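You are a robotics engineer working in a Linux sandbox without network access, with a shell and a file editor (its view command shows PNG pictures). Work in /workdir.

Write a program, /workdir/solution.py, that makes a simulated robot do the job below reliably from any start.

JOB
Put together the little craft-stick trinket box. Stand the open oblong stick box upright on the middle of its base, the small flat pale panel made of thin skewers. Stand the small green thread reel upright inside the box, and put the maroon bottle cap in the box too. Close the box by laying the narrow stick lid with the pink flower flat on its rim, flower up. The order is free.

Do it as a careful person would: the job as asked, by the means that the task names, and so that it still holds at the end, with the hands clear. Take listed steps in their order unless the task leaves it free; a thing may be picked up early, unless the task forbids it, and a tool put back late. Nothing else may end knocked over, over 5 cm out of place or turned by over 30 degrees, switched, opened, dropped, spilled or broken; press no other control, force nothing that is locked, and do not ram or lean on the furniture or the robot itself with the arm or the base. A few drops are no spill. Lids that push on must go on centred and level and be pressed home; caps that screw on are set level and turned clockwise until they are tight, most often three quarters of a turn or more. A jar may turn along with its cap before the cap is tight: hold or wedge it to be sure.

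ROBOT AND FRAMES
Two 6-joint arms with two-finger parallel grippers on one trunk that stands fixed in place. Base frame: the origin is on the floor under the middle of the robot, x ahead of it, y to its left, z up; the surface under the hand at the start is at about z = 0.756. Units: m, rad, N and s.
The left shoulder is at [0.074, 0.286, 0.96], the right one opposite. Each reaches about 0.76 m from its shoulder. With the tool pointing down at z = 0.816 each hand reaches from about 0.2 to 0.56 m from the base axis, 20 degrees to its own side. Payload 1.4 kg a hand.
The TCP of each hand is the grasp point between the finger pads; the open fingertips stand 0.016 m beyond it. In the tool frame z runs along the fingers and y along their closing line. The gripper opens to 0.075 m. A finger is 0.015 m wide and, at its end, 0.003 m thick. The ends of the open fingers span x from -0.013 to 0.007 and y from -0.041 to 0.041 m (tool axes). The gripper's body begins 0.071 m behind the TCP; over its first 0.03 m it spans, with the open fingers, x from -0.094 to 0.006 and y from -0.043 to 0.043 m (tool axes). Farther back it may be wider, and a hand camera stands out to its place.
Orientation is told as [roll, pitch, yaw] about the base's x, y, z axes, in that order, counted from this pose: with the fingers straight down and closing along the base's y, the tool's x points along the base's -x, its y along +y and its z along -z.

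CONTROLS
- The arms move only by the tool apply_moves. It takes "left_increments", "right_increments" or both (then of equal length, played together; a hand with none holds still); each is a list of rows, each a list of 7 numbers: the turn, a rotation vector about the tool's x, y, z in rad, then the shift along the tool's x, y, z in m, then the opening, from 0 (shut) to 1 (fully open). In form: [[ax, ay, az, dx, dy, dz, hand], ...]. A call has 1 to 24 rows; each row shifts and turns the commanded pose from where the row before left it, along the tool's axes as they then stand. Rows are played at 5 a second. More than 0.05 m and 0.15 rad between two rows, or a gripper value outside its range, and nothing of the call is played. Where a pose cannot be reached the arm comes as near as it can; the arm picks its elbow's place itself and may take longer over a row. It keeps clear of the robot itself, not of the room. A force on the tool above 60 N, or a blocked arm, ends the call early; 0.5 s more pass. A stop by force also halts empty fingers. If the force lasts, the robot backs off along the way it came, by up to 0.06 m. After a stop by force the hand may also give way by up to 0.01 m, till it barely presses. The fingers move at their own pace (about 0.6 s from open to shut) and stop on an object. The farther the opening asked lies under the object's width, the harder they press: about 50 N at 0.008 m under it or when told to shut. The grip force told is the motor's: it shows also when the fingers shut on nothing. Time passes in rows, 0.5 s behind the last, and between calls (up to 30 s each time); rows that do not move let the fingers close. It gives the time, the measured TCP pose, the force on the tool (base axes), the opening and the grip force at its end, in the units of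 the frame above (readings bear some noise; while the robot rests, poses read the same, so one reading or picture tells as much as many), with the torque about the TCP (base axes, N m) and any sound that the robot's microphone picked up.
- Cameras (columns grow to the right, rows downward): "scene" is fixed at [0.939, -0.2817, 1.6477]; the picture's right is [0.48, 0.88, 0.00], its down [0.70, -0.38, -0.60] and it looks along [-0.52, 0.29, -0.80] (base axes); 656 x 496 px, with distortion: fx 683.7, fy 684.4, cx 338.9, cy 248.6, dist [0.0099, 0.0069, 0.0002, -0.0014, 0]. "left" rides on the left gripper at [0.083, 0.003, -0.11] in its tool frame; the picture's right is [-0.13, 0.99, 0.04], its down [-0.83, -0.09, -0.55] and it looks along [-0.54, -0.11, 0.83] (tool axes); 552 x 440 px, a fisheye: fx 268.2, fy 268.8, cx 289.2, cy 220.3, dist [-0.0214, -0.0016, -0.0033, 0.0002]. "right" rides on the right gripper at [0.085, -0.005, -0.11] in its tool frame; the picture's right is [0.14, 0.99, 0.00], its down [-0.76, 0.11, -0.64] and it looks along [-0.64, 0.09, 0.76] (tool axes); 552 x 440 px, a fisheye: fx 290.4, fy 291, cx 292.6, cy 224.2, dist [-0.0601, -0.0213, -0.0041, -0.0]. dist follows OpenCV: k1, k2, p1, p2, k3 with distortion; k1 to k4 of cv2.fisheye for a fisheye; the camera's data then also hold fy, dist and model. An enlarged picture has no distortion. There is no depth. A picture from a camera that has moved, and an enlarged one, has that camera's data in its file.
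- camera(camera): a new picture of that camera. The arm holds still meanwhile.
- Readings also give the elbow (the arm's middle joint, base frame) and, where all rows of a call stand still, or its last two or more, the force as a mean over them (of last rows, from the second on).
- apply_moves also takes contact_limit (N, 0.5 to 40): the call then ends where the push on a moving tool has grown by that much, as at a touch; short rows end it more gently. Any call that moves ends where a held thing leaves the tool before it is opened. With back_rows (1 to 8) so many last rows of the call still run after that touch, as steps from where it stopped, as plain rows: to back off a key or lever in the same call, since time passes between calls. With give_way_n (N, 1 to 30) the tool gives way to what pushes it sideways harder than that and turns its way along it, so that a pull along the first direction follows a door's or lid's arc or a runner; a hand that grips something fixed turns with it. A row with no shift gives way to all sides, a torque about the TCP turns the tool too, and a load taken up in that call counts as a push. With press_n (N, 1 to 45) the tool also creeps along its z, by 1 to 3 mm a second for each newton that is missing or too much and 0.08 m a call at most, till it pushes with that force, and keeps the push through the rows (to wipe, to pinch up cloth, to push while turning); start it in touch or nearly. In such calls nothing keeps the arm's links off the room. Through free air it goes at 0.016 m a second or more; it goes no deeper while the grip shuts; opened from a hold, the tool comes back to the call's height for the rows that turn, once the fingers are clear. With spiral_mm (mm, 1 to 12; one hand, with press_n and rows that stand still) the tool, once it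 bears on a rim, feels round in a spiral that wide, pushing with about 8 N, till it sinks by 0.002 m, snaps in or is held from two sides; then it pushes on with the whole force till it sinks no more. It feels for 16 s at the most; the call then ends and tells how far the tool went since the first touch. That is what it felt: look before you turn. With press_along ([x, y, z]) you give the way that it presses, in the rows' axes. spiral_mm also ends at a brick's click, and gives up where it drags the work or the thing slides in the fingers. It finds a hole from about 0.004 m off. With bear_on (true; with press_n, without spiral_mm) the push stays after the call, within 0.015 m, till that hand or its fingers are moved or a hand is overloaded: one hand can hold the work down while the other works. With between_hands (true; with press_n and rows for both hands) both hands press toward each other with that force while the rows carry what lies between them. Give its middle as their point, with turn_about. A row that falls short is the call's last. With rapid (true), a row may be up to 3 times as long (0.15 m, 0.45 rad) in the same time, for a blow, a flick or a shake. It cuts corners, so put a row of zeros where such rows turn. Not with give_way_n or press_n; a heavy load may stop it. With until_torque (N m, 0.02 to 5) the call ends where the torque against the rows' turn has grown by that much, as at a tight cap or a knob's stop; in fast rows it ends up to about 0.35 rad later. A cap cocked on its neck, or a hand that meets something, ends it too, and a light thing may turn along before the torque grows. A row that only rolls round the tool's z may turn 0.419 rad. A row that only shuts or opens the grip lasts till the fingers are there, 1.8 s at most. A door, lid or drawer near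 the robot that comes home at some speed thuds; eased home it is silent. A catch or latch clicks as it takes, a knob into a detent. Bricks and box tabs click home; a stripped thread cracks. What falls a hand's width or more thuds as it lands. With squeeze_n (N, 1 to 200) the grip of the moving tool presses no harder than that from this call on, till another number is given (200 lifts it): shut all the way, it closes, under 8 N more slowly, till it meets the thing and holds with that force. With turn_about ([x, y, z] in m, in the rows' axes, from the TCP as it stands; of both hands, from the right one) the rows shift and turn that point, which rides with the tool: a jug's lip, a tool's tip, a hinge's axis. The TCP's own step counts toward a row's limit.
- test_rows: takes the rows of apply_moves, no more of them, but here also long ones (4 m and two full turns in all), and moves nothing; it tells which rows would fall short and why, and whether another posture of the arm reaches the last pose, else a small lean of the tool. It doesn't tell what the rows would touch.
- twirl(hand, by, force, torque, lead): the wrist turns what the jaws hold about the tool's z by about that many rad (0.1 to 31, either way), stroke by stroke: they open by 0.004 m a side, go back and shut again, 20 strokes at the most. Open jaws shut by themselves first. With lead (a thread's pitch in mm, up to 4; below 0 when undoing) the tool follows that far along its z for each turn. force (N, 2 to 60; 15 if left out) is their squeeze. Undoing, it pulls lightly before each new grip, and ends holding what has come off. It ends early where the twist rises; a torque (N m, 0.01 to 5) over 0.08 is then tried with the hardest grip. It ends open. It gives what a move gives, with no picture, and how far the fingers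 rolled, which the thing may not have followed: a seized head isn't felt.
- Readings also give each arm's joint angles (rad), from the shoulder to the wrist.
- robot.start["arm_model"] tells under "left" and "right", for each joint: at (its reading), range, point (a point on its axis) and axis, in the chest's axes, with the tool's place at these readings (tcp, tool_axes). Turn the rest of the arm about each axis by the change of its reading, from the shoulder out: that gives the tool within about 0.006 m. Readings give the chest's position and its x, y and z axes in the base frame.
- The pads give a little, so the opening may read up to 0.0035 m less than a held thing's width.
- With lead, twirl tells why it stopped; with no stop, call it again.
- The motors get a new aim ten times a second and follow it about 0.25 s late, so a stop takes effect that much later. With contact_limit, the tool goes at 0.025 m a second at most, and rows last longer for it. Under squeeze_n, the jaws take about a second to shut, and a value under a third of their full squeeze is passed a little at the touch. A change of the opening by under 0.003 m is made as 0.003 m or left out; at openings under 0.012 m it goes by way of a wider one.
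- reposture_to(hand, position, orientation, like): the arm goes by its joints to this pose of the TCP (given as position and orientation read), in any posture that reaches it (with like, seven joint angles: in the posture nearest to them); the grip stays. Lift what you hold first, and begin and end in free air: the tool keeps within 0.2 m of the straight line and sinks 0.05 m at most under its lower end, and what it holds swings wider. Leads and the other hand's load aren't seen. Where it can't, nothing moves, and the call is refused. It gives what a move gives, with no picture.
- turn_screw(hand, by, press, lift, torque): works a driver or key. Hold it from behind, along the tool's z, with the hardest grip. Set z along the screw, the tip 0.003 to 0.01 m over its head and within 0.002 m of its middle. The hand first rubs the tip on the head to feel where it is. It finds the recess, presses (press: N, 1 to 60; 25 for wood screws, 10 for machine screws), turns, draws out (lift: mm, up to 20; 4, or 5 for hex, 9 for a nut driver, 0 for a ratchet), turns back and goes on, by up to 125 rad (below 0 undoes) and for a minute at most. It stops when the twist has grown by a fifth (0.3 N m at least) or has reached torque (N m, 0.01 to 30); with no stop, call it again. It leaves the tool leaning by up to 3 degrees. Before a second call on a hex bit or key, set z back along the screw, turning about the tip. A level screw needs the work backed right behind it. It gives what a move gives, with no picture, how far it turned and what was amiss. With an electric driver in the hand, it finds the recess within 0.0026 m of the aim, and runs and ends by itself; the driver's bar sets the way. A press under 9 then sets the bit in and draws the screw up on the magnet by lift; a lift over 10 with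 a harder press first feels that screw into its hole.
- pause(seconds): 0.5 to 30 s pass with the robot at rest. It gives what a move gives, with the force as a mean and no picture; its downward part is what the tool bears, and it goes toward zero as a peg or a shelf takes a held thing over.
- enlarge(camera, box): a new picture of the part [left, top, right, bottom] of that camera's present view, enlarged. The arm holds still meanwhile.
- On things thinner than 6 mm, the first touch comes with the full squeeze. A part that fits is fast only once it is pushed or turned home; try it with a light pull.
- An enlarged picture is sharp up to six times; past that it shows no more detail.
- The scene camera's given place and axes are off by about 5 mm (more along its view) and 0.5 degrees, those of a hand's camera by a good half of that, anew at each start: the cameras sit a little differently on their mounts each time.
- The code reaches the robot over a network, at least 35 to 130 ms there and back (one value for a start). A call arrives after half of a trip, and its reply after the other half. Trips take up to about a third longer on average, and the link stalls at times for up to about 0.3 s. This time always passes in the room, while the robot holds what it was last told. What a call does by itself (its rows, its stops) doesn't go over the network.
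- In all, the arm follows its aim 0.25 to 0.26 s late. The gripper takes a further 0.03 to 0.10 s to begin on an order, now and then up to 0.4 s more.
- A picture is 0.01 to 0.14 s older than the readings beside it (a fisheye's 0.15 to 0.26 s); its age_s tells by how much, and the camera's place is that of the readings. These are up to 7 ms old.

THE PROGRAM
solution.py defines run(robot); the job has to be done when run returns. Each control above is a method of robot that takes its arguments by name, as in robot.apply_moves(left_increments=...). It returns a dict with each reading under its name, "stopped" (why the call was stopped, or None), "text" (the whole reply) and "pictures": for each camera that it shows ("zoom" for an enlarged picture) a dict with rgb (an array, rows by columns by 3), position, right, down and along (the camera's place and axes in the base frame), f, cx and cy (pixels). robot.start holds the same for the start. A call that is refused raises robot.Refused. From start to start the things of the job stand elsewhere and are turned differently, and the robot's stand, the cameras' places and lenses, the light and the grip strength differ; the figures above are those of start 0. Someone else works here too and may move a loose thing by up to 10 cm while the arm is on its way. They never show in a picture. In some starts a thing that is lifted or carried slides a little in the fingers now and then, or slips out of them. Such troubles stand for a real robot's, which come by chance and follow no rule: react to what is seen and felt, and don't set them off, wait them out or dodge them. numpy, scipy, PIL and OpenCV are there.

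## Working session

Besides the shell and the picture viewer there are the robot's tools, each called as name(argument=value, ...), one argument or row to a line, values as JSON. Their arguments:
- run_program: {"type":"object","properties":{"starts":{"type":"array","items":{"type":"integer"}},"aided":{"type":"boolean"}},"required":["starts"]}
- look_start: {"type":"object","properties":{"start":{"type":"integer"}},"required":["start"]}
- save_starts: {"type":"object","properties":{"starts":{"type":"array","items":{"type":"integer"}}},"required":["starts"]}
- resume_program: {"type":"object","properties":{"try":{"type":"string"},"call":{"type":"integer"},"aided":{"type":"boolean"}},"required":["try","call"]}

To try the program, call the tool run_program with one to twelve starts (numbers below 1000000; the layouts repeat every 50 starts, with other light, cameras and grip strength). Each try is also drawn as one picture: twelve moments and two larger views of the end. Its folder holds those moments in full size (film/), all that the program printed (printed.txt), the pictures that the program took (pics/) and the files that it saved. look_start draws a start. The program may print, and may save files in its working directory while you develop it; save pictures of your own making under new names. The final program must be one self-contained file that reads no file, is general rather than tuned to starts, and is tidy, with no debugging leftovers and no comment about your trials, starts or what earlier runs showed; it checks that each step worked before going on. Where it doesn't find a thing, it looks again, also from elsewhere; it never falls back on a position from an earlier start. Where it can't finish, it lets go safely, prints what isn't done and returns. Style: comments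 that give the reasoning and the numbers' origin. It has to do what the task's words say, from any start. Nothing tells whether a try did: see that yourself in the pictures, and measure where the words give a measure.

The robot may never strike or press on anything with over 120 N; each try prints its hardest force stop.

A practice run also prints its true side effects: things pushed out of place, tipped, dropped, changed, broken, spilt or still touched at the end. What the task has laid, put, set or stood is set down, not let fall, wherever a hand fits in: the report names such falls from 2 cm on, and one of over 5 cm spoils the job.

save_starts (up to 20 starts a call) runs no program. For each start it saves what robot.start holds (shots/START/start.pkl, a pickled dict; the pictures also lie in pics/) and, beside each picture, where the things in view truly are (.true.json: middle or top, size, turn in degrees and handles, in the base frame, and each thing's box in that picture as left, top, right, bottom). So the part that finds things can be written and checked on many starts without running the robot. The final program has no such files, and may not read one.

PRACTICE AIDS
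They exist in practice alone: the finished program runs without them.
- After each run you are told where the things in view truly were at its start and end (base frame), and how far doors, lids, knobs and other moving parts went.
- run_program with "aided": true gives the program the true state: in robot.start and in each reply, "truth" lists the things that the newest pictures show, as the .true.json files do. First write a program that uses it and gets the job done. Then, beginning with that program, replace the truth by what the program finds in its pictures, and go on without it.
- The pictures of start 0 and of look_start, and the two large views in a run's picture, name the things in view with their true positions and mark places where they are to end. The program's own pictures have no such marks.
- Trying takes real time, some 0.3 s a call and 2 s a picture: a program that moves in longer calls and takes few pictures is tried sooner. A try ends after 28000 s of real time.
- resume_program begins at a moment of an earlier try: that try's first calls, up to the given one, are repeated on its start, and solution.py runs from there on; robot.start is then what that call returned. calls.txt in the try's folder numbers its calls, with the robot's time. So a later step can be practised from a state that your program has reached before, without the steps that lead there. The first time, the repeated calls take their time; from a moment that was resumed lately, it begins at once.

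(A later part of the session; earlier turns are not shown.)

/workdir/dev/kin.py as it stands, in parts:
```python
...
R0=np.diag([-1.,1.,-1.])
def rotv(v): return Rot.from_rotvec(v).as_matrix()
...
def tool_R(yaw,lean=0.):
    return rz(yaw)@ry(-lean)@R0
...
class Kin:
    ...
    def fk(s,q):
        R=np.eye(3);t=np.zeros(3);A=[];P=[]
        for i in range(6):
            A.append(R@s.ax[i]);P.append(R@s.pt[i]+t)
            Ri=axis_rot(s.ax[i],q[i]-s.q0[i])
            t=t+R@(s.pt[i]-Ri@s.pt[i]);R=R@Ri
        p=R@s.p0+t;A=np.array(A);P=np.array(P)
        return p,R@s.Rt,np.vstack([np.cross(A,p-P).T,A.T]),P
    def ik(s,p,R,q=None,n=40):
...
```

run_program(
  starts=[9],
)

```text
start 9: the program ran to its end; ended at 47 s after 53 calls; force stops 0; side effects: none; picture: runs/004_start9/film.png
truly, at the start (base frame, m): stick box middle [0.572, -0.24, 0.778], turned 108.0 degrees; middle of the skewer panel, across the skewers top [0.577, -0.046, 0.763], turned -167.0 degrees; green thread reel middle [0.618, 0.102, 0.766], turned -42.0 degrees; stick box top [0.574, -0.239, 0.765], turned 112.0 degrees; maroon bottle cap middle [0.424, 0.109, 0.762], turned -67.0 degrees; flower lid middle [0.378, -0.23, 0.769], turned 148.0 degrees; peg lever middle [0.503, -0.001, 0.767], turned to -0.0 degrees (shut 0.0, open 16.0); clamping peg middle [0.503, 0.005, 0.759], turned -95.0 degrees; skewer panel middle [0.577, -0.046, 0.759], turned -167.0 degrees; wood chip middle [0.716, -0.335, 0.834], turned -120.0 degrees
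truly, at the end (base frame, m): stick box middle [0.572, -0.24, 0.778], turned 108.0 degrees; middle of the skewer panel, across the skewers top [0.577, -0.046, 0.763], turned -167.0 degrees; green thread reel middle [0.618, 0.102, 0.766], turned -42.0 degrees; stick box top [0.574, -0.239, 0.765], turned 112.0 degrees; maroon bottle cap middle [0.424, 0.109, 0.762], turned -67.0 degrees; flower lid middle [0.378, -0.23, 0.769], turned 148.0 degrees; skewer panel middle [0.577, -0.046, 0.759], turned -167.0 degrees; peg lever middle [0.503, -0.001, 0.767], turned to -0.0 degrees (shut 0.0, open 16.0); clamping peg middle [0.503, 0.005, 0.759], turned -95.0 degrees; wood chip middle [0.716, -0.335, 0.834], turned -120.0 degrees; pen stand with a star middle [0.738, 0.021, 0.798], turned -68.0 degrees; square stick pot middle [0.796, -0.083, 0.779], turned -177.0 degrees; green turf mat middle [0.836, -0.312, 0.829], turned -95.0 degrees; stick house frame middle [0.856, -0.288, 0.911], turned -91.0 degrees; striped stick panel middle [0.856, -0.288, 0.926], turned -91.0 degrees; olive lattice basket middle [0.879, 0.03, 0.853], turned -112.0 degrees
truly, parts that move: peg lever turns from 0 (shut) to 16 (open) degrees: -0 at the start, -0 to -0 on the way, -0 at the end
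0.8, -1.4] None []
move 20.1 err mm [-0.6  1.  -3. ] deg [0.   0.7  0.82] F [4.7, -0.9, -0.9] None []
  zero 20.9 err mm [-0.6  1.1 -3.1] deg [0.   0.7  0.82] F [3.8, -0.6, -0.6] None []
  zero 21.8 err mm [-0.6  1.1 -3.1] deg [0.   0.7  0.82] F [3.7, -0.4, -0.9] None []
move 25.1 err mm [-0.1 -0.7 -1.9] deg [ 0.16  0.6  -0.18] F [4.4, -0.4, -1.7] None []
  zero 25.9 err mm [-0.1 -0.8 -2. ] deg [ 0.19  0.58 -0.2 ] F [3.1, 0.7, -0.2] None []
  zero 26.8 err mm [-0.1 -0.8 -2. ] deg [ 0.19  0.58 -0.2 ] F [3.5, 0.1, -2.0] None []
move 29.2 err mm [ 0.1 -0.9  0.5] deg [-0.   -0.05 -0.29] F [-9.5, -3.9, -0.2] None []
  zero 30.2 err mm [ 0.7 -0.9  1.5] deg [ 0.11 -0.17 -0.25] F [-4.9, -2.3, -0.8] None []
  zero 31.1 err mm [ 0.7 -0.9  1.5] deg [ 0.11 -0.17 -0.25] F [-5.8, -2.5, -0.7] None []
[0.002, 0, 0] 32.2 err mm [ 0.9 -0.6  1.7] deg [ 0.05 -0.28 -0.38] F [-4.5, -1.4, -0.1] None []
[0.002, 0, 0] 33.0 err mm [ 1.3 -1.   2.2] deg [ 0.11 -0.34 -0.25] F [-7.6, -3.2, -0.7] None []
[0.002, 0, 0] 33.9 err mm [ 1.2 -0.3  1.9] deg [-0.   -0.34 -0.29] F [-5.6, -1.7, -0.1] None []
[-0.002, 0, 0] 34.7 err mm [2.9 0.1 2. ] deg [-0.   -0.4  -0.23] F [-0.1, 0.8, 0.5] None []
[-0.002, 0, 0] 35.5 err mm [ 2.1 -0.6 -0.5] deg [-0.11  0.12 -0.15] F [2.9, 1.1, 0.2] None []
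[-0.002, 0, 0] 36.4 err mm [ 0.7 -1.  -3.7] deg [-0.32  0.58 -0.12] F [2.7, 0.8, 0.6] None []
[0, 0.002, 0] 37.2 err mm [ 0.2 -2.3 -3.5] deg [-0.32  0.58 -0.  ] F [4.3, 1.6, -0.9] None []
[0, 0.002, 0] 38.0 err mm [ 0.  -2.7 -3.5] deg [-0.27  0.63  0.19] F [1.1, 0.2, -0.7] None []
[0, 0.002, 0] 38.9 err mm [-0.6 -2.9 -3.5] deg [-0.33  0.58  0.29] F [0.4, -0.3, -1.1] None []
[0, -0.002, 0] 39.7 err mm [-0.5 -1.6 -3.7] deg [-0.27  0.58  0.19] F [3.8, 1.6, -0.9] None []
[0, -0.002, 0] 40.6 err mm [-0.4  0.  -3.7] deg [-0.27  0.58  0.19] F [4.8, 1.7, 0.5] None []
[0, -0.002, 0] 41.4 err mm [-0.4  0.8 -4.6] deg [-0.27  0.69  0.13] F [4.0, 2.7, 0.0] None []
[0, 0, 0.002] 42.3 err mm [-0.6  0.7 -5.9] deg [-0.27  0.63  0.02] F [4.9, 3.0, -1.3] None []
[0, 0, 0.002] 43.1 err mm [-0.7  0.7 -7.7] deg [-0.27  0.69  0.02] F [3.7, 1.0, -1.1] None []
[0, 0, 0.002] 44.0 err mm [-1.6  0.2 -7.8] deg [-0.27  0.69  0.13] F [0.8, 2.2, -1.5] None []
[0, 0, -0.002] 44.8 err mm [-1.6  0.2 -5.9] deg [-0.27  0.81  0.08] F [3.0, 2.1, -1.7] None []
[0, 0, -0.002] 45.6 err mm [-1.5  0.2 -4. ] deg [-0.27  0.81  0.08] F [1.1, 0.2, -0.8] None []
[0, 0, -0.002] 46.5 err mm [-0.8  0.5 -2.4] deg [-0.27  0.63  0.02] F [-0.2, -0.4, -1.0] None []
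```

```bash
cd /workdir; head -60 runs/004_start9/printed.txt | cut -c1-260; python3 -c "
import pickle,numpy as np,cv2
L=pickle.load(open('runs/004_start9/log.pkl','rb'))
ims=[cv2.resize(z['pictures']['zoom']['rgb'],(656,502)) for r,z,h in L[1:7]]
cv2.imwrite('dev/a.png',np.vstack([np.hstack(ims[:3]),np.hstack(ims[3:])])[...,::-1])
ims=[h['pictures']['right']['rgb'] for r,z,h in L[2:8]]
cv2.imwrite('dev/b.png',np.vstack([np.hstack(ims[:3]),np.hstack(ims[3:])])[...,::-1])
"
```

```text
move 2.2 err mm [-3.4  1.2  1.9] deg [ 0.    0.23 -0.4 ] F [-5.9, 1.4, 1.4] None []
clock: 2.2
left_position: [0.2683, 0.054, 0.9934]
left_orientation: [-0.002, -0.007, -0.003]
left_contact_force: [0.4, 0.7, 0.2]
left_wrist_torque: [-0.02, -0.01, -0.02]
left_finger_gap: 0.075
left_finger_force: 0.0
left_joint angles: [0.775, 0.305, 0.0, 1.417, 1.412, 1.574, 0.771]
left_elbow: [0.131, 0.23, 1.212]
right_position: [0.4166, -0.3288, 0.8319]
right_orientation: [0.0, 0.004, -0.007]
right_contact_force: [-5.9, 1.4, 1.4]
right_wrist_torque: [0.05, 0.09, -0.04]
right_finger_gap: 0.075
right_finger_force: 0.0
right_joint angles: [-0.072, 0.616, 0.0, 1.616, 0.913, 1.571, -0.066]
right_elbow: [0.2321, -0.3119, 1.1751]
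right joints allow a turn about the tool's z of: [2.094, -1.92]
chest position: [-0.0, -0.0, 0.9599]
chest axes: [[1.0, 0.0, 0.0], [0.0, 1.0, 0.0], [0.0, 0.0, 1.0]]
  zero 3.0 err mm [-3.4  1.3  2. ] deg [ 0.    0.23 -0.4 ] F [-3.8, 0.8, -0.6] None []
  zero 3.9 err mm [-3.4  1.3  2. ] deg [ 0.    0.23 -0.4 ] F [-4.4, 0.9, 0.3] None []
dict_keys(['stopped', 'text', 'taken', 'pictures']) taken
move 6.6 err mm [-0.5 -2.  -3.6] deg [-0.03  0.75 -0.59] F [5.2, -0.3, -1.0] None []
  zero 7.5 err mm [-0.5 -2.  -3.6] deg [ 0.    0.8  -0.59] F [3.6, -0.9, -1.3] None []
  zero 8.3 err mm [-0.5 -2.  -3.6] deg [ 0.    0.8  -0.59] F [4.4, -0.2, -0.2] None []
move 12.0 err mm [ 1.7  0.8 -0.3] deg [-0.04 -0.31  0.61] F [6.7, 0.1, -1.2] None []
  zero 12.9 err mm [ 0.9  1.  -0.9] deg [-0.09 -0.15  0.61] F [2.6, 0.2, 0.1] None []
  zero 13.7 err mm [ 0.9  1.  -0.9] deg [-0.09 -0.15  0.61] F [3.5, 0.3, -0.8] None []
move 15.3 err mm [ 0.9  1.  -0.9] deg [-0.06 -0.1   0.61] F [1.4, 0.4, 0.4] None []
  zero 16.1 err mm [ 0.9  1.  -0.9] deg [-0.06 -0.1   0.61] F [1.2, -0.7, 0.2] None []
  zero 16.9 err mm [ 0.9  1.  -0.9] deg [-0.06 -0.1   0.61] F [1.6, 0.8, -1.4] None []
move 20.1 err mm [-0.6  1.  -3. ] deg [0.   0.7  0.82] F [4.7, -0.9, -0.9] None []
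  zero 20.9 err mm [-0.6  1.1 -3.1] deg [0.   0.7  0.82] F [3.8, -0.6, -0.6] None []
  zero 21.8 err mm [-0.6  1.1 -3.1] deg [0.   0.7  0.82] F [3.7, -0.4, -0.9] None []
move 25.1 err mm [-0.1 -0.7 -1.9] deg [ 0.16  0.6  -0.18] F [4.4, -0.4, -1.7] None []
  zero 25.9 err mm [-0.1 -0.8 -2. ] deg [ 0.19  0.58 -0.2 ] F [3.1, 0.7, -0.2] None []
  zero 26.8 err mm [-0.1 -0.8 -2. ] deg [ 0.19  0.58 -0.2 ] F [3.5, 0.1, -2.0] None []
move 29.2 err mm [ 0.1 -0.9  0.5] deg [-0.   -0.05 -0.29] F [-9.5, -3.9, -0.2] None []
  zero 30.2 err mm [ 0.7 -0.9  1.5] deg [ 0.11 -0.17 -0.25] F [-4.9, -2.3, -0.8] None []
  zero 31.1 err mm [ 0.7 -0.9  1.5] deg [ 0.11 -0.17 -0.25] F [-5.8, -2.5, -0.7] None []
[0.002, 0, 0] 32.2 err mm [ 0.9 -0.6  1.7] deg [ 0.05 -0.28 -0.38] F [-4.5, -1.4, -0.1] None []
[0.002, 0, 0] 33.0 err mm [ 1.3 -1.   2.2] deg [ 0.11 -0.34 -0.25] F [-7.6, -3.2, -0.7] None []
[0.002, 0, 0] 33.9 err mm [ 1.2 -0.3  1.9] deg [-0.   -0.34 -0.29] F [-5.6, -1.7, -0.1] None []
[-0.002, 0, 0] 34.7 err mm [2.9 0.1 2. ] deg [-0.   -0.4  -0.23] F [-0.1, 0.8, 0.5] None []
[-0.002, 0, 0] 35.5 err mm [ 2.1 -0.6 -0.5] deg [-0.11  0.12 -0.15] F [2.9, 1.1, 0.2] None []
[-0.002, 0, 0] 36.4 err mm [ 0.7 -1.  -3.7] deg [-0.32  0.58 -0.12] F [2.7, 0.8, 0.6] None []
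[0, 0.002, 0] 37.2 err mm [ 0.2 -2.3 -3.5] deg [-0.32  0.58 -0.  ] F [4.3, 1.6, -0.9] None []
[0, 0.002, 0] 38.0 err mm [ 0.  -2.7 -3.5] deg [-0.27  0.63  0.19] F [1.1, 0.2, -0.7] None []
[0, 0.002, 0] 38.9 err mm [-0.6 -2.9 -3.5] deg [-0.33  0.58  0.29] F [0.4, -0.3, -1.1] None []
[0, -0.002, 0] 39.7 err mm [-0.5 -1.6 -3.7] deg [-0.27  0.58  0.19] F [3.8, 1.6, -0.9] None []
[0, -0.002, 0] 40.6 err mm [-0.4  0.  -3.7] deg [-0.27  0.58  0.19] F [4.8, 1.7, 0.5] None []
[0, -0.002, 0] 41.4 err mm [-0.4  0.8 -4.6] deg [-0.27  0.69  0.13] F [4.0, 2.7, 0.0] None []
[0, 0, 0.002] 42.3 err mm [-0.6  0.7 -5.9] deg [-0.27  0.63  0.02] F [4.9, 3.0, -1.3] None []
[0, 0, 0.002] 43.1 err mm [-0.7  0.7 -7.7] deg [-0.27  0.69  0.02] F [3.7, 1.0, -1.1] None []
[0, 0, 0.002] 44.0 err mm [-1.6  0.2 -7.8] deg [-0.27  0.69  0.13] F [0.8, 2.2, -1.5] None []
[0, 0, -0.002] 44.8 err mm [-1.6  0.2 -5.9] deg [-0.27  0.81  0.08] F [3.0, 2.1, -1.7] None []
[0, 0, -0.002] 45.6 err mm [-1.5  0.2 -4. ] deg [-0.27  0.81  0.08] F [1.1, 0.2, -0.8] None []
[0, 0, -0.002] 46.5 err mm [-0.8  0.5 -2.4] deg [-0.27  0.63  0.02] F [-0.2, -0.4, -1.0] None []
```

View /workdir/dev/a.png

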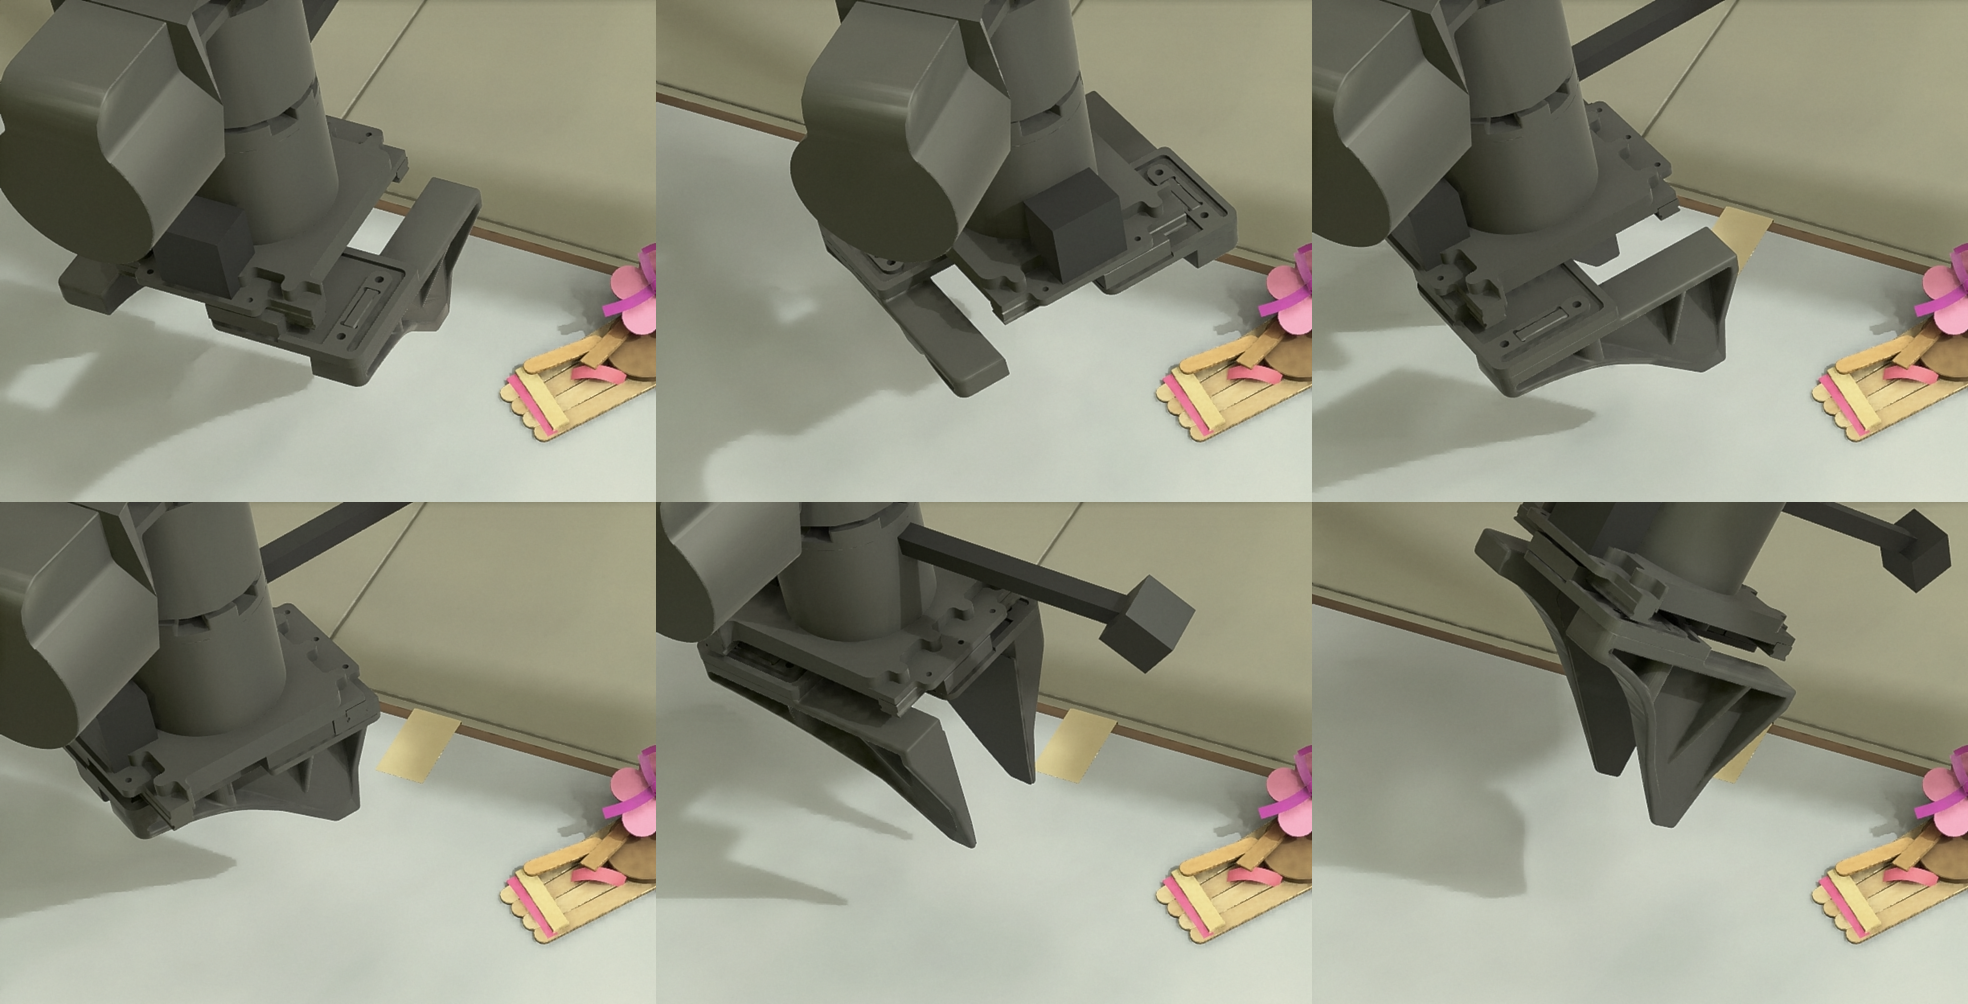

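View /workdir/dev/b.png

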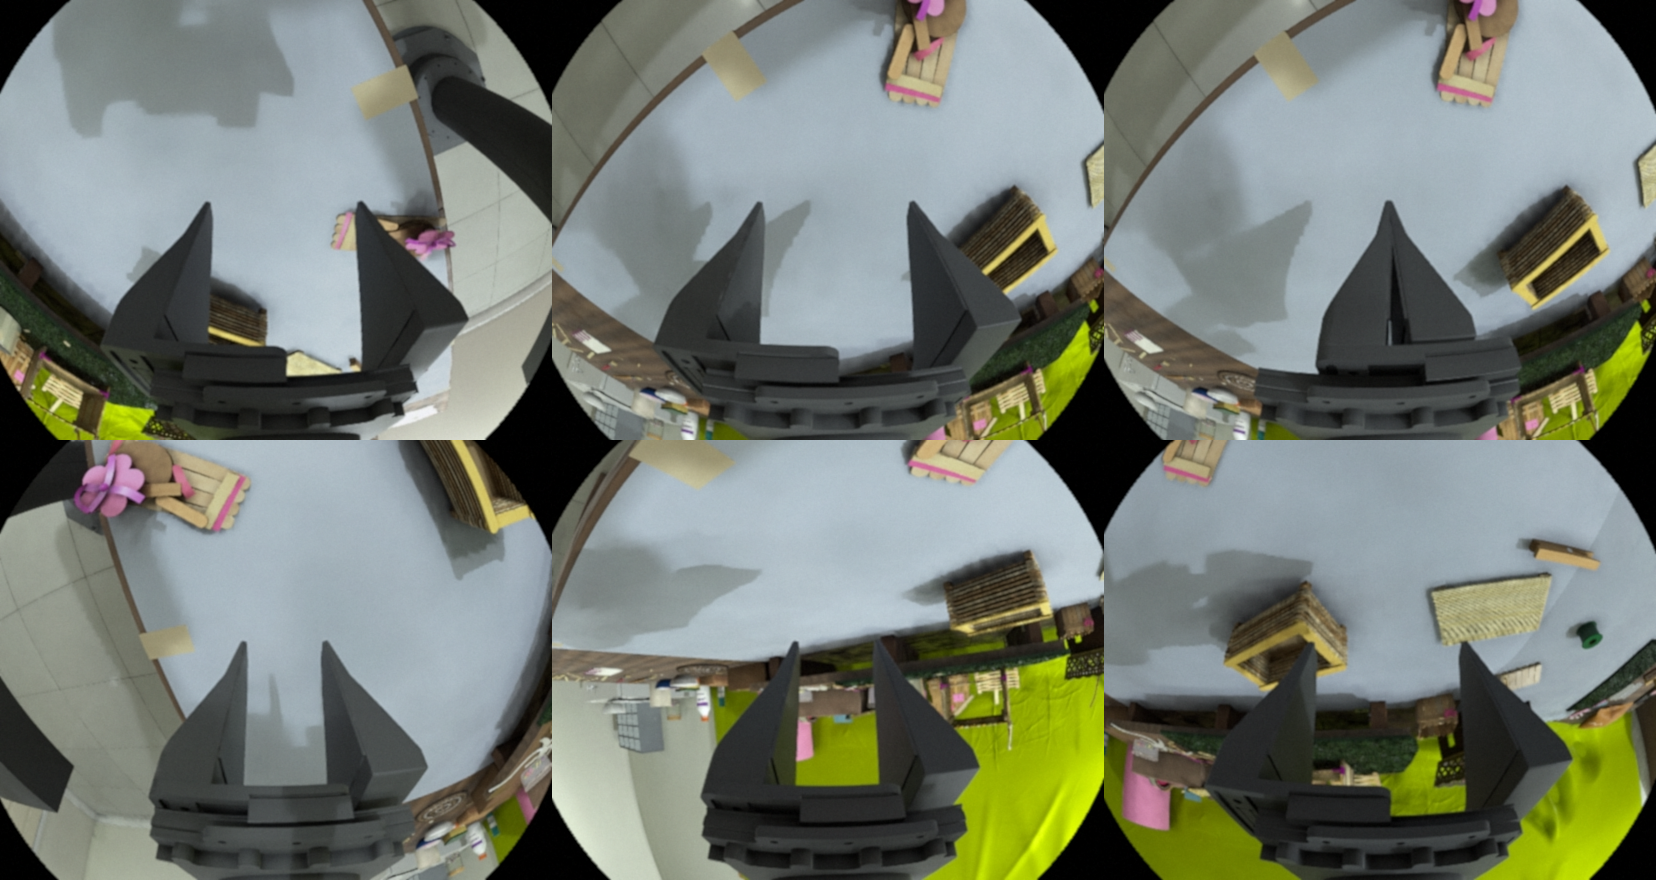

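```bash
cd /workdir; cat > dev/mot.py <<'E'
import pickle
def ori(o): return Rot.from_euler('xyz',o).as_matrix()@R0
def logR(R): return Rot.from_matrix(R).as_rotvec()
class Arm:
    def __init__(s,robot,side):
        s.robot=robot;s.side=side;s.kin=Kin(robot.start,side);s.read(robot.start)
        s.cp,s.cR=s.p.copy(),s.R.copy();s.g=1.;s.trace=[]
    def read(s,r):
        s.r=r;s.p=np.array(r[s.side+'_position']);s.R=ori(r[s.side+'_orientation']);s.q=np.array(r[s.side+'_joint angles'])[[0,1,3,4,5,6]]
        s.gap=r[s.side+'_finger_gap'];s.F=np.array(r[s.side+'_contact_force'])
    def go(s,p,R,g=None,step=0.03,rs=0.12,**kw):
        if g is not None: s.g=g
        p=np.array(p,float);w=logR(s.cR.T@R)
        n=max(1,int(np.ceil(max(np.linalg.norm(p-s.cp)/step,np.linalg.norm(w)/rs))))
        rows=[];Q=s.cR
        for i in range(n):
            rows.append([*map(float,w/n),*map(float,Q.T@(p-s.cp)/n),float(s.g)]);Q=Q@rotv(w/n)
        for i in range(0,n,24):
            r=s.robot.apply_moves(**{s.side+'_increments':rows[i:i+24]},**kw);s.read(r)
            if r['stopped']: print('STOP',r['stopped']);s.cp,s.cR=s.p.copy(),s.R.copy();return r
        s.cp,s.cR=p,R
        s.trace.append((p,R,s.p,s.R,s.q,s.F))
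        return r
    def settle(s,p,R,n=6,tol=0.0006):
        es=[]
        for i in range(n):
            e=p-s.p;w=logR(R@s.R.T);es.append((round(np.linalg.norm(e)*1000,1),round(np.degrees(np.linalg.norm(w)),1)))
            if np.linalg.norm(e)<tol: break
            s.go(s.cp+0.9*e,rotv(0.9*w)@s.cR)
        return es
def proj(c,X):
    d=np.atleast_2d(X)-c['position'];x=d@c['right'];y=d@c['down'];z=d@c['along']
    fy=c.get('fy',c['f'])
    if c.get('model')=='fisheye':
        r=np.hypot(x,y)+1e-12;t=np.arctan2(r,z);k=c['dist'];t2=t*t
        s=t*(1+t2*(k[0]+t2*(k[1]+t2*(k[2]+t2*k[3]))))/r;x=x*s;y=y*s
    else:
        x=x/z;y=y/z
        if 'dist' in c:
            k1,k2,p1,p2,k3=c['dist'];r2=x*x+y*y;s=1+r2*(k1+r2*(k2+r2*k3))
            x,y=x*s+2*p1*x*y+p2*(r2+2*x*x),y*s+p1*(r2+2*y*y)+2*p2*x*y
    return np.c_[c['cx']+c['f']*x,c['cy']+fy*y]
E
cat > dev/exp2.py <<'E'
def run(robot):
    s=robot.start;out={'start':s,'scene':{},'hand':[],'tips':{}}
    T={t['name']:t for t in s['truth'] if 'centre' in t}
    A={k:Arm(robot,k) for k in ('left','right')}
    sc=s['pictures']['scene']
    def zoom(cam,c,pt,rad):
        u,v=proj(c,pt)[0];h=c['f']*rad/np.linalg.norm(pt-c['position']);H,W=c['rgb'].shape[:2]
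        h=max(h,H/12);w=h*W/H
        return robot.enlarge(camera=cam,box=[int(max(0,u-w)),int(max(0,v-h)),int(min(W,u+w)),int(min(H,v+h))])['pictures']['zoom']
    names=['stick box','flower lid','skewer panel','green thread reel','maroon bottle cap']
    for n in names: out['scene'][n]=zoom('scene',sc,np.array(T[n]['centre']),0.075)
    for side,seq in (('right',[0,1,2]),('left',[3,4,2])):
        a=A[side];home=a.p.copy(),a.R.copy()
        out['tips'][side]=zoom(side,s['pictures'][side],a.p+a.R@[0,0,0.0],0.05)
        for i in seq:
            t=T[names[i]];c=np.array(t['centre']);top=t['foot_top_z'][1]
            p=np.r_[c[:2],max(top+0.045,t['foot_top_z'][0]+(0.085 if i==2 else 0))]
            sh=a.kin.pt[0];rad=np.arctan2(*(p-sh)[1::-1])
            if i<2:
                y0=np.radians(t['yaw']);yaw=rad+(y0-rad+np.pi/2)%np.pi-np.pi/2
            else: yaw=rad
            ok=False
            for f in (1,0.5,0):
              for lean in (0,10,20,30,40):
                R=tool_R(rad+f*(yaw-rad),np.radians(lean));q,ok=a.kin.ik(p+[0,0,0.02],R,a.q)
                ok=ok and q[2]>0.6
                if ok: break
              if ok: break
            if not ok: continue
            a.go(np.r_[a.cp[:2],max(a.cp[2],0.88)],a.cR);a.go(np.r_[p[:2],max(p[2],0.86)],R);a.go(p,R)
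            print(side,i,lean,a.settle(p,R))
            h=robot.camera(camera=side)['pictures'][side]
            z=zoom(side,h,c,0.085 if i<3 else 0.04)
            out['hand'].append(dict(side=side,name=names[i],p=a.p,R=a.R,q=a.q,pic=h,zoom=z))
        a.go(np.r_[a.cp[:2],0.88],a.cR);a.go(*home)
    out['trace']={k:a.trace for k,a in A.items()}
    pickle.dump(out,open('log.pkl','wb'))
E
cat dev/kin.py dev/mot.py dev/exp2.py > solution.py
```

```text
(no output)
```

run_program(
  starts=[0,6,7,10],
  aided=true,
)

```text
start 0: the program ran to its end; ended at 66 s after 73 calls; force stops 0; side effects: none; picture: runs/005_start0/film.png
truly, at the start (base frame, m): stick box middle [0.518, -0.142, 0.779], turned -9.0 degrees; middle of the skewer panel, across the skewers top [0.555, -0.019, 0.763], turned -154.0 degrees; green thread reel middle [0.405, 0.151, 0.766], turned 107.0 degrees; stick box top [0.518, -0.145, 0.765], turned -5.0 degrees; maroon bottle cap middle [0.538, 0.262, 0.762], turned -120.0 degrees; flower lid middle [0.381, -0.241, 0.769], turned 95.0 degrees; peg lever middle [0.443, 0.069, 0.767], turned to -0.0 degrees (shut 0.0, open 16.0); clamping peg middle [0.444, 0.075, 0.76], turned -96.0 degrees; skewer panel middle [0.555, -0.019, 0.76], turned -154.0 degrees
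truly, at the end (base frame, m): stick box middle [0.468, -0.115, 0.779], turned -11.0 degrees; middle of the skewer panel, across the skewers top [0.555, -0.019, 0.763], turned -154.0 degrees; green thread reel middle [0.405, 0.151, 0.766], turned 107.0 degrees; stick box top [0.468, -0.118, 0.765], turned -7.0 degrees; maroon bottle cap middle [0.538, 0.262, 0.762], turned -120.0 degrees; flower lid middle [0.381, -0.241, 0.769], turned 95.0 degrees; peg lever middle [0.443, 0.069, 0.767], turned to -0.0 degrees (shut 0.0, open 16.0); clamping peg middle [0.444, 0.075, 0.76], turned -96.0 degrees; skewer panel middle [0.555, -0.019, 0.76], turned -154.0 degrees
truly, parts that move: peg lever turns from 0 (shut) to 16 (open) degrees: -0 at the start, -0 to -0 on the way, -0 at the end
right 0 10 [(np.float64(6.7), np.float64(0.9)), (np.float64(3.8), np.float64(0.5)), (np.float64(2.0), np.float64(0.5)), (np.float64(2.5), np.float64(0.3)), (np.float64(2.8), np.float64(0.2)), (np.float64(3.3), np.float64(0.8))]
right 1 0 [(np.float64(4.2), np.float64(0.7)), (np.float64(1.1), np.float64(0.3)), (np.float64(0.9), np.float64(0.2)), (np.float64(1.7), np.float64(0.3)), (np.float64(1.6), np.float64(0.4)), (np.float64(1.2), np.float64(0.1))]
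right 2 30 [(np.float64(9.4), np.float64(1.0)), (np.float64(2.6), np.float64(0.2)), (np.float64(2.6), np.float64(0.2)), (np.float64(1.5), np.float64(0.4)), (np.float64(2.7), np.float64(0.4)), (np.float64(3.3), np.float64(0.5))]
left 3 0 [(np.float64(6.2), np.float64(0.6)), (np.float64(0.9), np.float64(0.2)), (np.float64(0.4), np.float64(0.2))]
left 4 10 [(np.float64(8.7), np.float64(1.1)), (np.float64(1.5), np.float64(0.3)), (np.float64(2.1), np.float64(0.4)), (np.float64(2.8), np.float64(0.3)), (np.float64(2.8), np.float64(0.4)), (np.float64(4.0), np.float64(0.2))]
left 2 30 [(np.float64(3.1), np.float64(0.4)), (np.float64(4.6), np.float64(0.5)), (np.float64(4.0), np.float64(0.4)), (np.float64(1.3), np.float64(0.3)), (np.float64(6.7), np.float64(0.6)), (np.float64(5.5), np.float64(0.3))]

start 6: the program ran to its end; ended at 55 s after 65 calls; force stops 0; side effects: none; picture: runs/005_start6/film.png
truly, at the start (base frame, m): stick box middle [0.618, -0.288, 0.778], turned 180.0 degrees; middle of the skewer panel, across the skewers top [0.623, -0.153, 0.763], turned -15.0 degrees; green thread reel middle [0.579, 0.116, 0.765], turned 5.0 degrees; stick box top [0.618, -0.285, 0.765], turned -176.0 degrees; maroon bottle cap middle [0.437, 0.201, 0.761], turned -153.0 degrees; flower lid middle [0.424, -0.189, 0.769], turned 12.0 degrees; peg lever middle [0.487, 0.051, 0.766], turned to -0.0 degrees (shut 0.0, open 16.0); clamping peg middle [0.487, 0.057, 0.759], turned -90.0 degrees; skewer panel middle [0.623, -0.153, 0.759], turned -15.0 degrees
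truly, at the end (base frame, m): stick box middle [0.618, -0.288, 0.778], turned 180.0 degrees; middle of the skewer panel, across the skewers top [0.623, -0.153, 0.763], turned -15.0 degrees; green thread reel middle [0.579, 0.116, 0.765], turned 5.0 degrees; stick box top [0.618, -0.285, 0.765], turned -176.0 degrees; maroon bottle cap middle [0.437, 0.201, 0.761], turned -153.0 degrees; flower lid middle [0.424, -0.189, 0.769], turned 12.0 degrees; peg lever middle [0.487, 0.051, 0.766], turned to -0.0 degrees (shut 0.0, open 16.0); clamping peg middle [0.487, 0.057, 0.759], turned -90.0 degrees; skewer panel middle [0.623, -0.153, 0.759], turned -15.0 degrees
truly, parts that move: peg lever turns from 0 (shut) to 16 (open) degrees: -0 at the start, -0 to -0 on the way, -0 at the end
right 0 30 [(np.float64(7.4), np.float64(0.6)), (np.float64(3.0), np.float64(0.2)), (np.float64(0.9), np.float64(0.1)), (np.float64(0.6), np.float64(0.2)), (np.float64(1.1), np.float64(0.1)), (np.float64(0.4), np.float64(0.1))]
right 1 0 [(np.float64(7.0), np.float64(0.9)), (np.float64(1.6), np.float64(0.2)), (np.float64(4.2), np.float64(0.8)), (np.float64(1.6), np.float64(0.4)), (np.float64(2.1), np.float64(0.3)), (np.float64(1.5), np.float64(0.2))]
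right 2 30 [(np.float64(7.7), np.float64(0.3)), (np.float64(0.9), np.float64(0.3)), (np.float64(2.0), np.float64(0.3)), (np.float64(1.1), np.float64(0.2)), (np.float64(1.3), np.float64(0.3)), (np.float64(1.2), np.float64(0.3))]
left 3 20 [(np.float64(5.0), np.float64(0.3)), (np.float64(0.8), np.float64(0.3)), (np.float64(1.1), np.float64(0.3)), (np.float64(1.2), np.float64(0.4)), (np.float64(5.3), np.float64(0.4)), (np.float64(3.3), np.float64(0.4))]
left 4 0 [(np.float64(5.1), np.float64(0.6)), (np.float64(1.0), np.float64(0.4)), (np.float64(0.9), np.float64(0.2)), (np.float64(0.9), np.float64(0.2)), (np.float64(2.3), np.float64(0.6)), (np.float64(2.0), np.float64(0.4))]

start 7: the program ran to its end; ended at 72 s after 76 calls; force stops 0; side effects: none; picture: runs/005_start7/film.png
truly, at the start (base frame, m): stick box middle [0.498, -0.201, 0.774], turned -61.0 degrees; middle of the skewer panel, across the skewers top [0.513, -0.01, 0.758], turned 139.0 degrees; green thread reel middle [0.552, 0.2, 0.761], turned -28.0 degrees; stick box top [0.496, -0.202, 0.76], turned -57.0 degrees; maroon bottle cap middle [0.547, 0.324, 0.757], turned -65.0 degrees; flower lid middle [0.369, -0.16, 0.764], turned 112.0 degrees; peg lever middle [0.432, 0.097, 0.762], turned to -0.0 degrees (shut 0.0, open 16.0); clamping peg middle [0.433, 0.103, 0.755], turned -97.0 degrees; skewer panel middle [0.513, -0.01, 0.755], turned 139.0 degrees
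truly, at the end (base frame, m): stick box middle [0.498, -0.201, 0.774], turned -61.0 degrees; middle of the skewer panel, across the skewers top [0.513, -0.01, 0.758], turned 139.0 degrees; green thread reel middle [0.552, 0.2, 0.761], turned -28.0 degrees; stick box top [0.496, -0.202, 0.76], turned -57.0 degrees; maroon bottle cap middle [0.547, 0.324, 0.757], turned -65.0 degrees; flower lid middle [0.369, -0.16, 0.764], turned 112.0 degrees; peg lever middle [0.432, 0.097, 0.762], turned to -0.0 degrees (shut 0.0, open 16.0); clamping peg middle [0.433, 0.103, 0.755], turned -97.0 degrees; skewer panel middle [0.513, -0.01, 0.755], turned 139.0 degrees
truly, parts that move: peg lever turns from 0 (shut) to 16 (open) degrees: -0 at the start, -0 to -0 on the way, -0 at the end
right 0 0 [(np.float64(5.9), np.float64(0.6)), (np.float64(1.3), np.float64(0.4)), (np.float64(3.8), np.float64(0.8)), (np.float64(3.1), np.float64(0.3)), (np.float64(1.7), np.float64(0.3)), (np.float64(1.4), np.float64(0.1))]
right 1 0 [(np.float64(2.8), np.float64(0.8)), (np.float64(1.7), np.float64(0.3)), (np.float64(2.0), np.float64(0.2)), (np.float64(0.7), np.float64(0.1)), (np.float64(0.4), np.float64(0.1))]
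right 2 20 [(np.float64(8.8), np.float64(0.7)), (np.float64(4.2), np.float64(0.5)), (np.float64(4.3), np.float64(0.2)), (np.float64(3.8), np.float64(0.2)), (np.float64(4.1), np.float64(0.5)), (np.float64(3.6), np.float64(0.4))]
left 3 10 [(np.float64(1.9), np.float64(0.2)), (np.float64(0.7), np.float64(0.2)), (np.float64(0.6), np.float64(0.3)), (np.float64(2.2), np.float64(0.2)), (np.float64(2.9), np.float64(0.2)), (np.float64(2.4), np.float64(0.3))]
left 4 10 [(np.float64(8.5), np.float64(1.0)), (np.float64(1.1), np.float64(0.1)), (np.float64(1.2), np.float64(0.1)), (np.float64(1.4), np.float64(0.3)), (np.float64(1.9), np.float64(0.2)), (np.float64(3.0), np.float64(0.3))]
left 2 20 [(np.float64(6.9), np.float64(0.9)), (np.float64(6.5), np.float64(0.9)), (np.float64(6.4), np.float64(0.9)), (np.float64(2.7), np.float64(0.6)), (np.float64(1.0), np.float64(0.2)), (np.float64(1.1), np.float64(0.2))]

start 10: the program ran to its end; ended at 50 s after 66 calls; force stops 0; side effects: none; picture: runs/005_start10/film.png
truly, at the start (base frame, m): stick box middle [0.544, -0.258, 0.783], turned -176.0 degrees; middle of the skewer panel, across the skewers top [0.548, -0.118, 0.768], turned -56.0 degrees; green thread reel middle [0.511, -0.011, 0.771], turned 121.0 degrees; stick box top [0.543, -0.255, 0.77], turned -171.0 degrees; maroon bottle cap middle [0.531, 0.135, 0.767], turned 53.0 degrees; flower lid middle [0.394, -0.203, 0.774], turned -38.0 degrees; peg lever middle [0.466, -0.002, 0.771], turned to -0.0 degrees (shut 0.0, open 16.0); clamping peg middle [0.466, 0.005, 0.764], turned -94.0 degrees; skewer panel middle [0.548, -0.118, 0.764], turned -56.0 degrees; wood chip middle [0.656, -0.331, 0.839], turned -119.0 degrees
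truly, at the end (base frame, m): stick box middle [0.544, -0.258, 0.783], turned -176.0 degrees; middle of the skewer panel, across the skewers top [0.548, -0.118, 0.768], turned -56.0 degrees; green thread reel middle [0.511, -0.011, 0.771], turned 121.0 degrees; stick box top [0.543, -0.255, 0.77], turned -171.0 degrees; maroon bottle cap middle [0.531, 0.135, 0.767], turned 53.0 degrees; flower lid middle [0.394, -0.203, 0.774], turned -38.0 degrees; peg lever middle [0.466, -0.002, 0.771], turned to -0.0 degrees (shut 0.0, open 16.0); clamping peg middle [0.466, 0.005, 0.764], turned -94.0 degrees; skewer panel middle [0.548, -0.118, 0.764], turned -56.0 degrees; wood chip middle [0.656, -0.331, 0.839], turned -119.0 degrees
truly, parts that move: peg lever turns from 0 (shut) to 16 (open) degrees: -0 at the start, -0 to -0 on the way, -0 at the end
right 0 10 [(np.float64(3.9), np.float64(0.6)), (np.float64(5.4), np.float64(0.5)), (np.float64(4.0), np.float64(0.3)), (np.float64(3.5), np.float64(0.4)), (np.float64(3.8), np.float64(0.3)), (np.float64(3.5), np.float64(0.6))]
right 1 0 [(np.float64(5.4), np.float64(1.0)), (np.float64(0.7), np.float64(0.4)), (np.float64(1.4), np.float64(0.4)), (np.float64(1.6), np.float64(0.3)), (np.float64(1.4), np.float64(0.3)), (np.float64(1.1), np.float64(0.2))]
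right 2 20 [(np.float64(8.8), np.float64(1.0)), (np.float64(0.8), np.float64(0.2)), (np.float64(0.7), np.float64(0.2)), (np.float64(1.7), np.float64(0.1)), (np.float64(1.7), np.float64(0.1)), (np.float64(1.9), np.float64(0.3))]
left 3 20 [(np.float64(10.3), np.float64(0.8)), (np.float64(3.8), np.float64(0.4)), (np.float64(7.4), np.float64(0.4)), (np.float64(2.1), np.float64(0.4)), (np.float64(0.9), np.float64(0.4)), (np.float64(1.3), np.float64(0.3))]
left 4 10 [(np.float64(9.2), np.float64(1.0)), (np.float64(1.6), np.float64(0.2)), (np.float64(2.3), np.float64(0.4)), (np.float64(2.8), np.float64(0.3)), (np.float64(4.1), np.float64(0.3)), (np.float64(4.3), np.float64(0.2))]
```

```bash
cd /workdir; python3 - <<'E'
import sys;sys.path.insert(0,'dev')
from kin import *
import pickle
np.set_printoptions(linewidth=200,suppress=True,precision=1)
L=pickle.load(open('runs/005_start0/log.pkl','rb'))
k=Kin(L['start'],'right')
prev=None
for cp,cR,p,R,q,F in L['trace']['right'][:28]:
    qc,_=k.ik(cp,cR,q+0.01);qm,_=k.ik(p,R,q+0.01)
    for _ in range(3):
        for tgt in (0,1):
            pp,RR,J,_=k.fk((qc,qm)[tgt]);e=np.r_[(cp,p)[tgt]-pp,Rot.from_matrix((cR,R)[tgt]@RR.T).as_rotvec()];d=np.linalg.solve(J,e)
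            if tgt: qm=qm+d
            else: qc=qc+d
    if prev is not None: print('dcmd',np.clip((qc-prev[0])*1e3,-99,99),'dq',np.clip((qm-prev[1])*1e3,-99,99),'lag',(qc-qm)*1e3, 'fk',(qm-q).round(4)*1e3)
    prev=qc,qm
E
python3 -c "
import pickle,numpy as np,cv2
L=pickle.load(open('runs/005_start7/log.pkl','rb'))
ims=[cv2.resize(h['zoom']['rgb'],(552,440)) for h in L['hand']]
for h in L['hand'][:2]: print(h['zoom']['rgb'].shape,{k:v for k,v in h['zoom'].items() if k!='rgb'},h['pic']['along'])
ims+=[cv2.resize(L['tips'][s]['rgb'],(552,440)) for s in ('left','right')]+[L['hand'][0]['pic']['rgb']]
cv2.imwrite('dev/a.png',np.vstack([np.hstack(ims[:3]),np.hstack(ims[3:6]),np.hstack(ims[6:9])])[...,::-1])
"
```

```text
dcmd [ 99.   99.  -99.  -99.   69.5  99. ] dq [ 99.   99.  -99.  -99.   60.8  99. ] lag [  2.9  19.8 -29.5  13.6   8.7   3.2] fk [-0.5  1.1 -3.3  1.4 -0.4  0.2]
dcmd [ -0.    5.5  45.4 -50.9  -0.   -0. ] dq [ -0.7   7.6  22.2 -38.4  -1.4  -1.4] lag [ 3.7 17.7 -6.3  1.  10.2  4.6] fk [-1.2 -0.3 -0.1  0.1 -0.8 -1.2]
dcmd [ 3.3 16.5 -6.8  1.5  9.1  4.3] dq [ 1.5 20.7  1.4 -2.   6.5  0.1] lag [  5.4  13.5 -14.6   4.6  12.8   8.8] fk [ 0.3 -2.6  1.4 -2.  -1.4 -1.1]
dcmd [ 1.9 -2.6 -7.1  2.9  3.4  4.1] dq [  2.4   5.3 -15.7   9.4   9.    9.3] lag [ 4.8  5.6 -6.  -1.9  7.2  3.6] fk [-0.2  1.7 -0.3  0.4  0.6  1.1]
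dcmd [-0.3 -7.6  7.3 -5.8 -4.7 -4.2] dq [-0.7 -0.2  1.3 -7.8 -2.3 -1.2] lag [ 5.2 -1.7  0.1  0.   4.7  0.6] fk [ 0.1  1.5 -2.   2.6 -1.7  1.9]
dcmd [ 0.3 -7.2  6.   1.3 -2.7 -3.1] dq [ 0.9 -1.7  6.  -2.3 -0.5 -2.9] lag [ 4.6 -7.2  0.   3.7  2.5  0.3] fk [ 0.  -0.3 -0.  -0.7 -2.1  1. ]
dcmd [-0.5 -5.6  0.4  3.5 -2.3 -0.5] dq [ 1.   1.5 -4.3 14.9  1.7  1. ] lag [  3.1 -14.3   4.6  -7.7  -1.4  -1.2] fk [-1.   1.2 -2.3  1.2 -0.4  2. ]
dcmd [ -1.4  -6.9   4.2 -10.   -3.8  -1.4] dq [ -0.3 -12.2  18.1 -27.6  -2.8  -3. ] lag [ 2.  -9.  -9.2  9.9 -2.5  0.4] fk [ 0.7 -0.9  1.8 -1.4  0.8 -1. ]
dcmd [  0.   -4.9 -99.   99.    0.    0. ] dq [ -0.3   0.4 -99.   99.    1.4   1.6] lag [  2.3 -14.3 -12.    7.1  -3.9  -1.1] fk [ 0.4 -0.5  0.3 -0.5  2.2  0.6]
dcmd [ -8.  -99.   99.  -99.  -78.5 -99. ] dq [ -3.2 -99.   99.  -99.  -89.3 -99. ] lag [ -2.6 -11.1   4.9  -1.4   6.9  -0.6] fk [ 0.3 -0.8 -0.8  0.7 -0.1  0.3]
dcmd [ -0.   61.7  62.  -99.    0.   -0. ] dq [ -1.3  40.8  63.6 -99.    0.2   0.9] lag [-1.3  9.8  3.4 -2.3  6.7 -1.5] fk [-1.   0.  -0.2 -2.1  0.1  1.1]
dcmd [-1.2  9.   2.9 -2.2  6.1 -1.3] dq [-0.7  7.2  4.7 -2.3  1.9 -0.8] lag [-1.8 11.6  1.5 -2.3 11.  -1.9] fk [ 0.3  0.2 -0.5  1.7 -0.1  0.4]
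dcmd [-0.5  2.4 -1.2 -0.1  4.4 -0.6] dq [-0.8  3.6 -0.1  0.   6.4  1.2] lag [-1.6 10.3  0.4 -2.4  9.  -3.7] fk [ 1.5  0.8 -0.6  1.7  1.3  1.6]
dcmd [ 0.2 -1.  -1.1 -0.1 -1.3 -1.7] dq [-0.1  3.  -0.7  0.6 -0.7 -0.1] lag [-1.3  6.3  0.  -3.1  8.3 -5.3] fk [ 1.4  1.9 -1.3  2.3  0.6  1.5]
dcmd [ 0.2 -3.7 -0.5 -0.7 -0.7 -1.6] dq [ -2.6  -2.    2.1  -3.4  -1.2 -11.6] lag [ 1.5  4.6 -2.5 -0.3  8.8  4.7] fk [-0.2 -0.1  0.8 -1.1 -0.6 -1.1]
dcmd [ 2.6 -1.8 -2.4  2.5  0.4  8.8] dq [ 1.7  0.2 -0.8 -0.9  2.4  8.8] lag [ 2.4  2.6 -4.1  3.1  6.8  4.7] fk [ 0.6  0.1 -0.  -1.  -0.3  0.6]
dcmd [ 1.  -2.  -1.6  3.3 -1.8  0.9] dq [-0.8  1.4 -1.6  4.1 -0.9 -0.8] lag [ 4.2 -0.8 -4.2  2.3  6.   6.5] fk [-0.3  1.5 -0.6  2.1 -1.1 -0.2]
dcmd [ -0.  -91.5 -99.   99.    0.   -0. ] dq [  3.1 -85.8 -99.   99.    1.1   1.1] lag [  1.1  -6.5 -11.5   6.8   4.8   5.4] fk [ 0.8  0.6  0.1  1.7 -0.   1.9]
dcmd [ 99.  99. -99. -99.  -7.  99.] dq [ 99.   99.  -99.  -99.  -13.1  99. ] lag [  5.   24.5 -27.2   8.1  10.9   3.2] fk [ 0.3 -1.1  2.7 -2.  -2.1 -0.1]
dcmd [ -0.   12.9  51.8 -64.7   0.    0. ] dq [  1.5  22.7  20.  -51.7  -0.3  -0.4] lag [ 3.5 14.7  4.6 -4.9 11.2  3.6] fk [-0.2  0.6 -0.3  0.3 -2.4 -1.6]
dcmd [ 3.2 14.   2.7 -3.8  9.9  3.4] dq [ 2.4 17.5  8.1 -7.6  9.2  3.8] lag [ 4.3 11.1 -0.7 -1.  11.9  3.2] fk [ 0.2 -0.8  0.8 -1.3 -2.1  0.2]
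dcmd [ 1.  -2.7 -2.9  2.4  1.7 -0.1] dq [-0.2  2.3 -3.8  1.6 -0.1 -0.2] lag [ 5.5  6.2  0.2 -0.2 13.7  3.3] fk [-0.   1.4 -3.1  1.2 -2.2  0. ]
dcmd [ 1.2 -4.7  0.5  1.   1.8  0. ] dq [ 3.  -2.8  1.5 -0.7  9.5  0.9] lag [ 3.7  4.2 -0.7  1.4  6.   2.5] fk [-0.  -1.4  2.4 -2.4 -1.7  0.9]
dcmd [-1.5 -2.2 -0.8  1.6 -6.7 -0.8] dq [ 0.6  1.4  2.2 -3.6  0.3  0.5] lag [ 1.7  0.6 -3.8  6.6 -1.   1.2] fk [ 0.6  0.   0.6 -1.   0.6 -0.6]
dcmd [-2.  -3.4 -3.   4.9 -7.  -1.2] dq [-1.   0.  -1.5  8.5 -5.5 -0.9] lag [ 0.6 -2.7 -5.3  3.  -2.5  0.8] fk [-0.4  0.  -0.9  0.4 -0.9  0.6]
dcmd [-1.1 -3.3 -1.7 -2.7 -2.  -0.4] dq [-2.1 -1.2 -1.7 -1.1 -8.  -1.8] lag [ 1.5 -4.8 -5.3  1.4  3.5  2.1] fk [ 0.5 -1.2  1.5 -0.7 -1.   0.8]
dcmd [ -0.  -17.1 -99.   99.   -0.   -0. ] dq [  0.3 -10.8 -99.   99.    2.6   1.1] lag [  1.3 -11.2 -18.9  10.4   0.9   1. ] fk [ 0.8 -0.9  3.4 -1.9  1.7  1.9]
(552, 552, 3) {'position': array([ 0.45  , -0.1314,  0.9462]), 'right': array([0.8215, 0.5695, 0.0282]), 'down': array([ 0.4349, -0.6578,  0.6149]), 'along': array([ 0.3688, -0.4929, -0.7881]), 'f': 347.5, 'cx': 294.9, 'cy': 391.4, 'age_s': 0.234} [ 0.3687 -0.4929 -0.7881]
(552, 552, 3) {'position': array([ 0.4087, -0.2346,  0.9284]), 'right': array([-0.8836, -0.4674,  0.028 ]), 'down': array([-0.3535,  0.705 ,  0.6148]), 'along': array([-0.3072,  0.5334, -0.7881]), 'f': 330.8, 'cx': 293.6, 'cy': 380.3, 'age_s': 0.233} [-0.3072  0.5334 -0.7881]
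```

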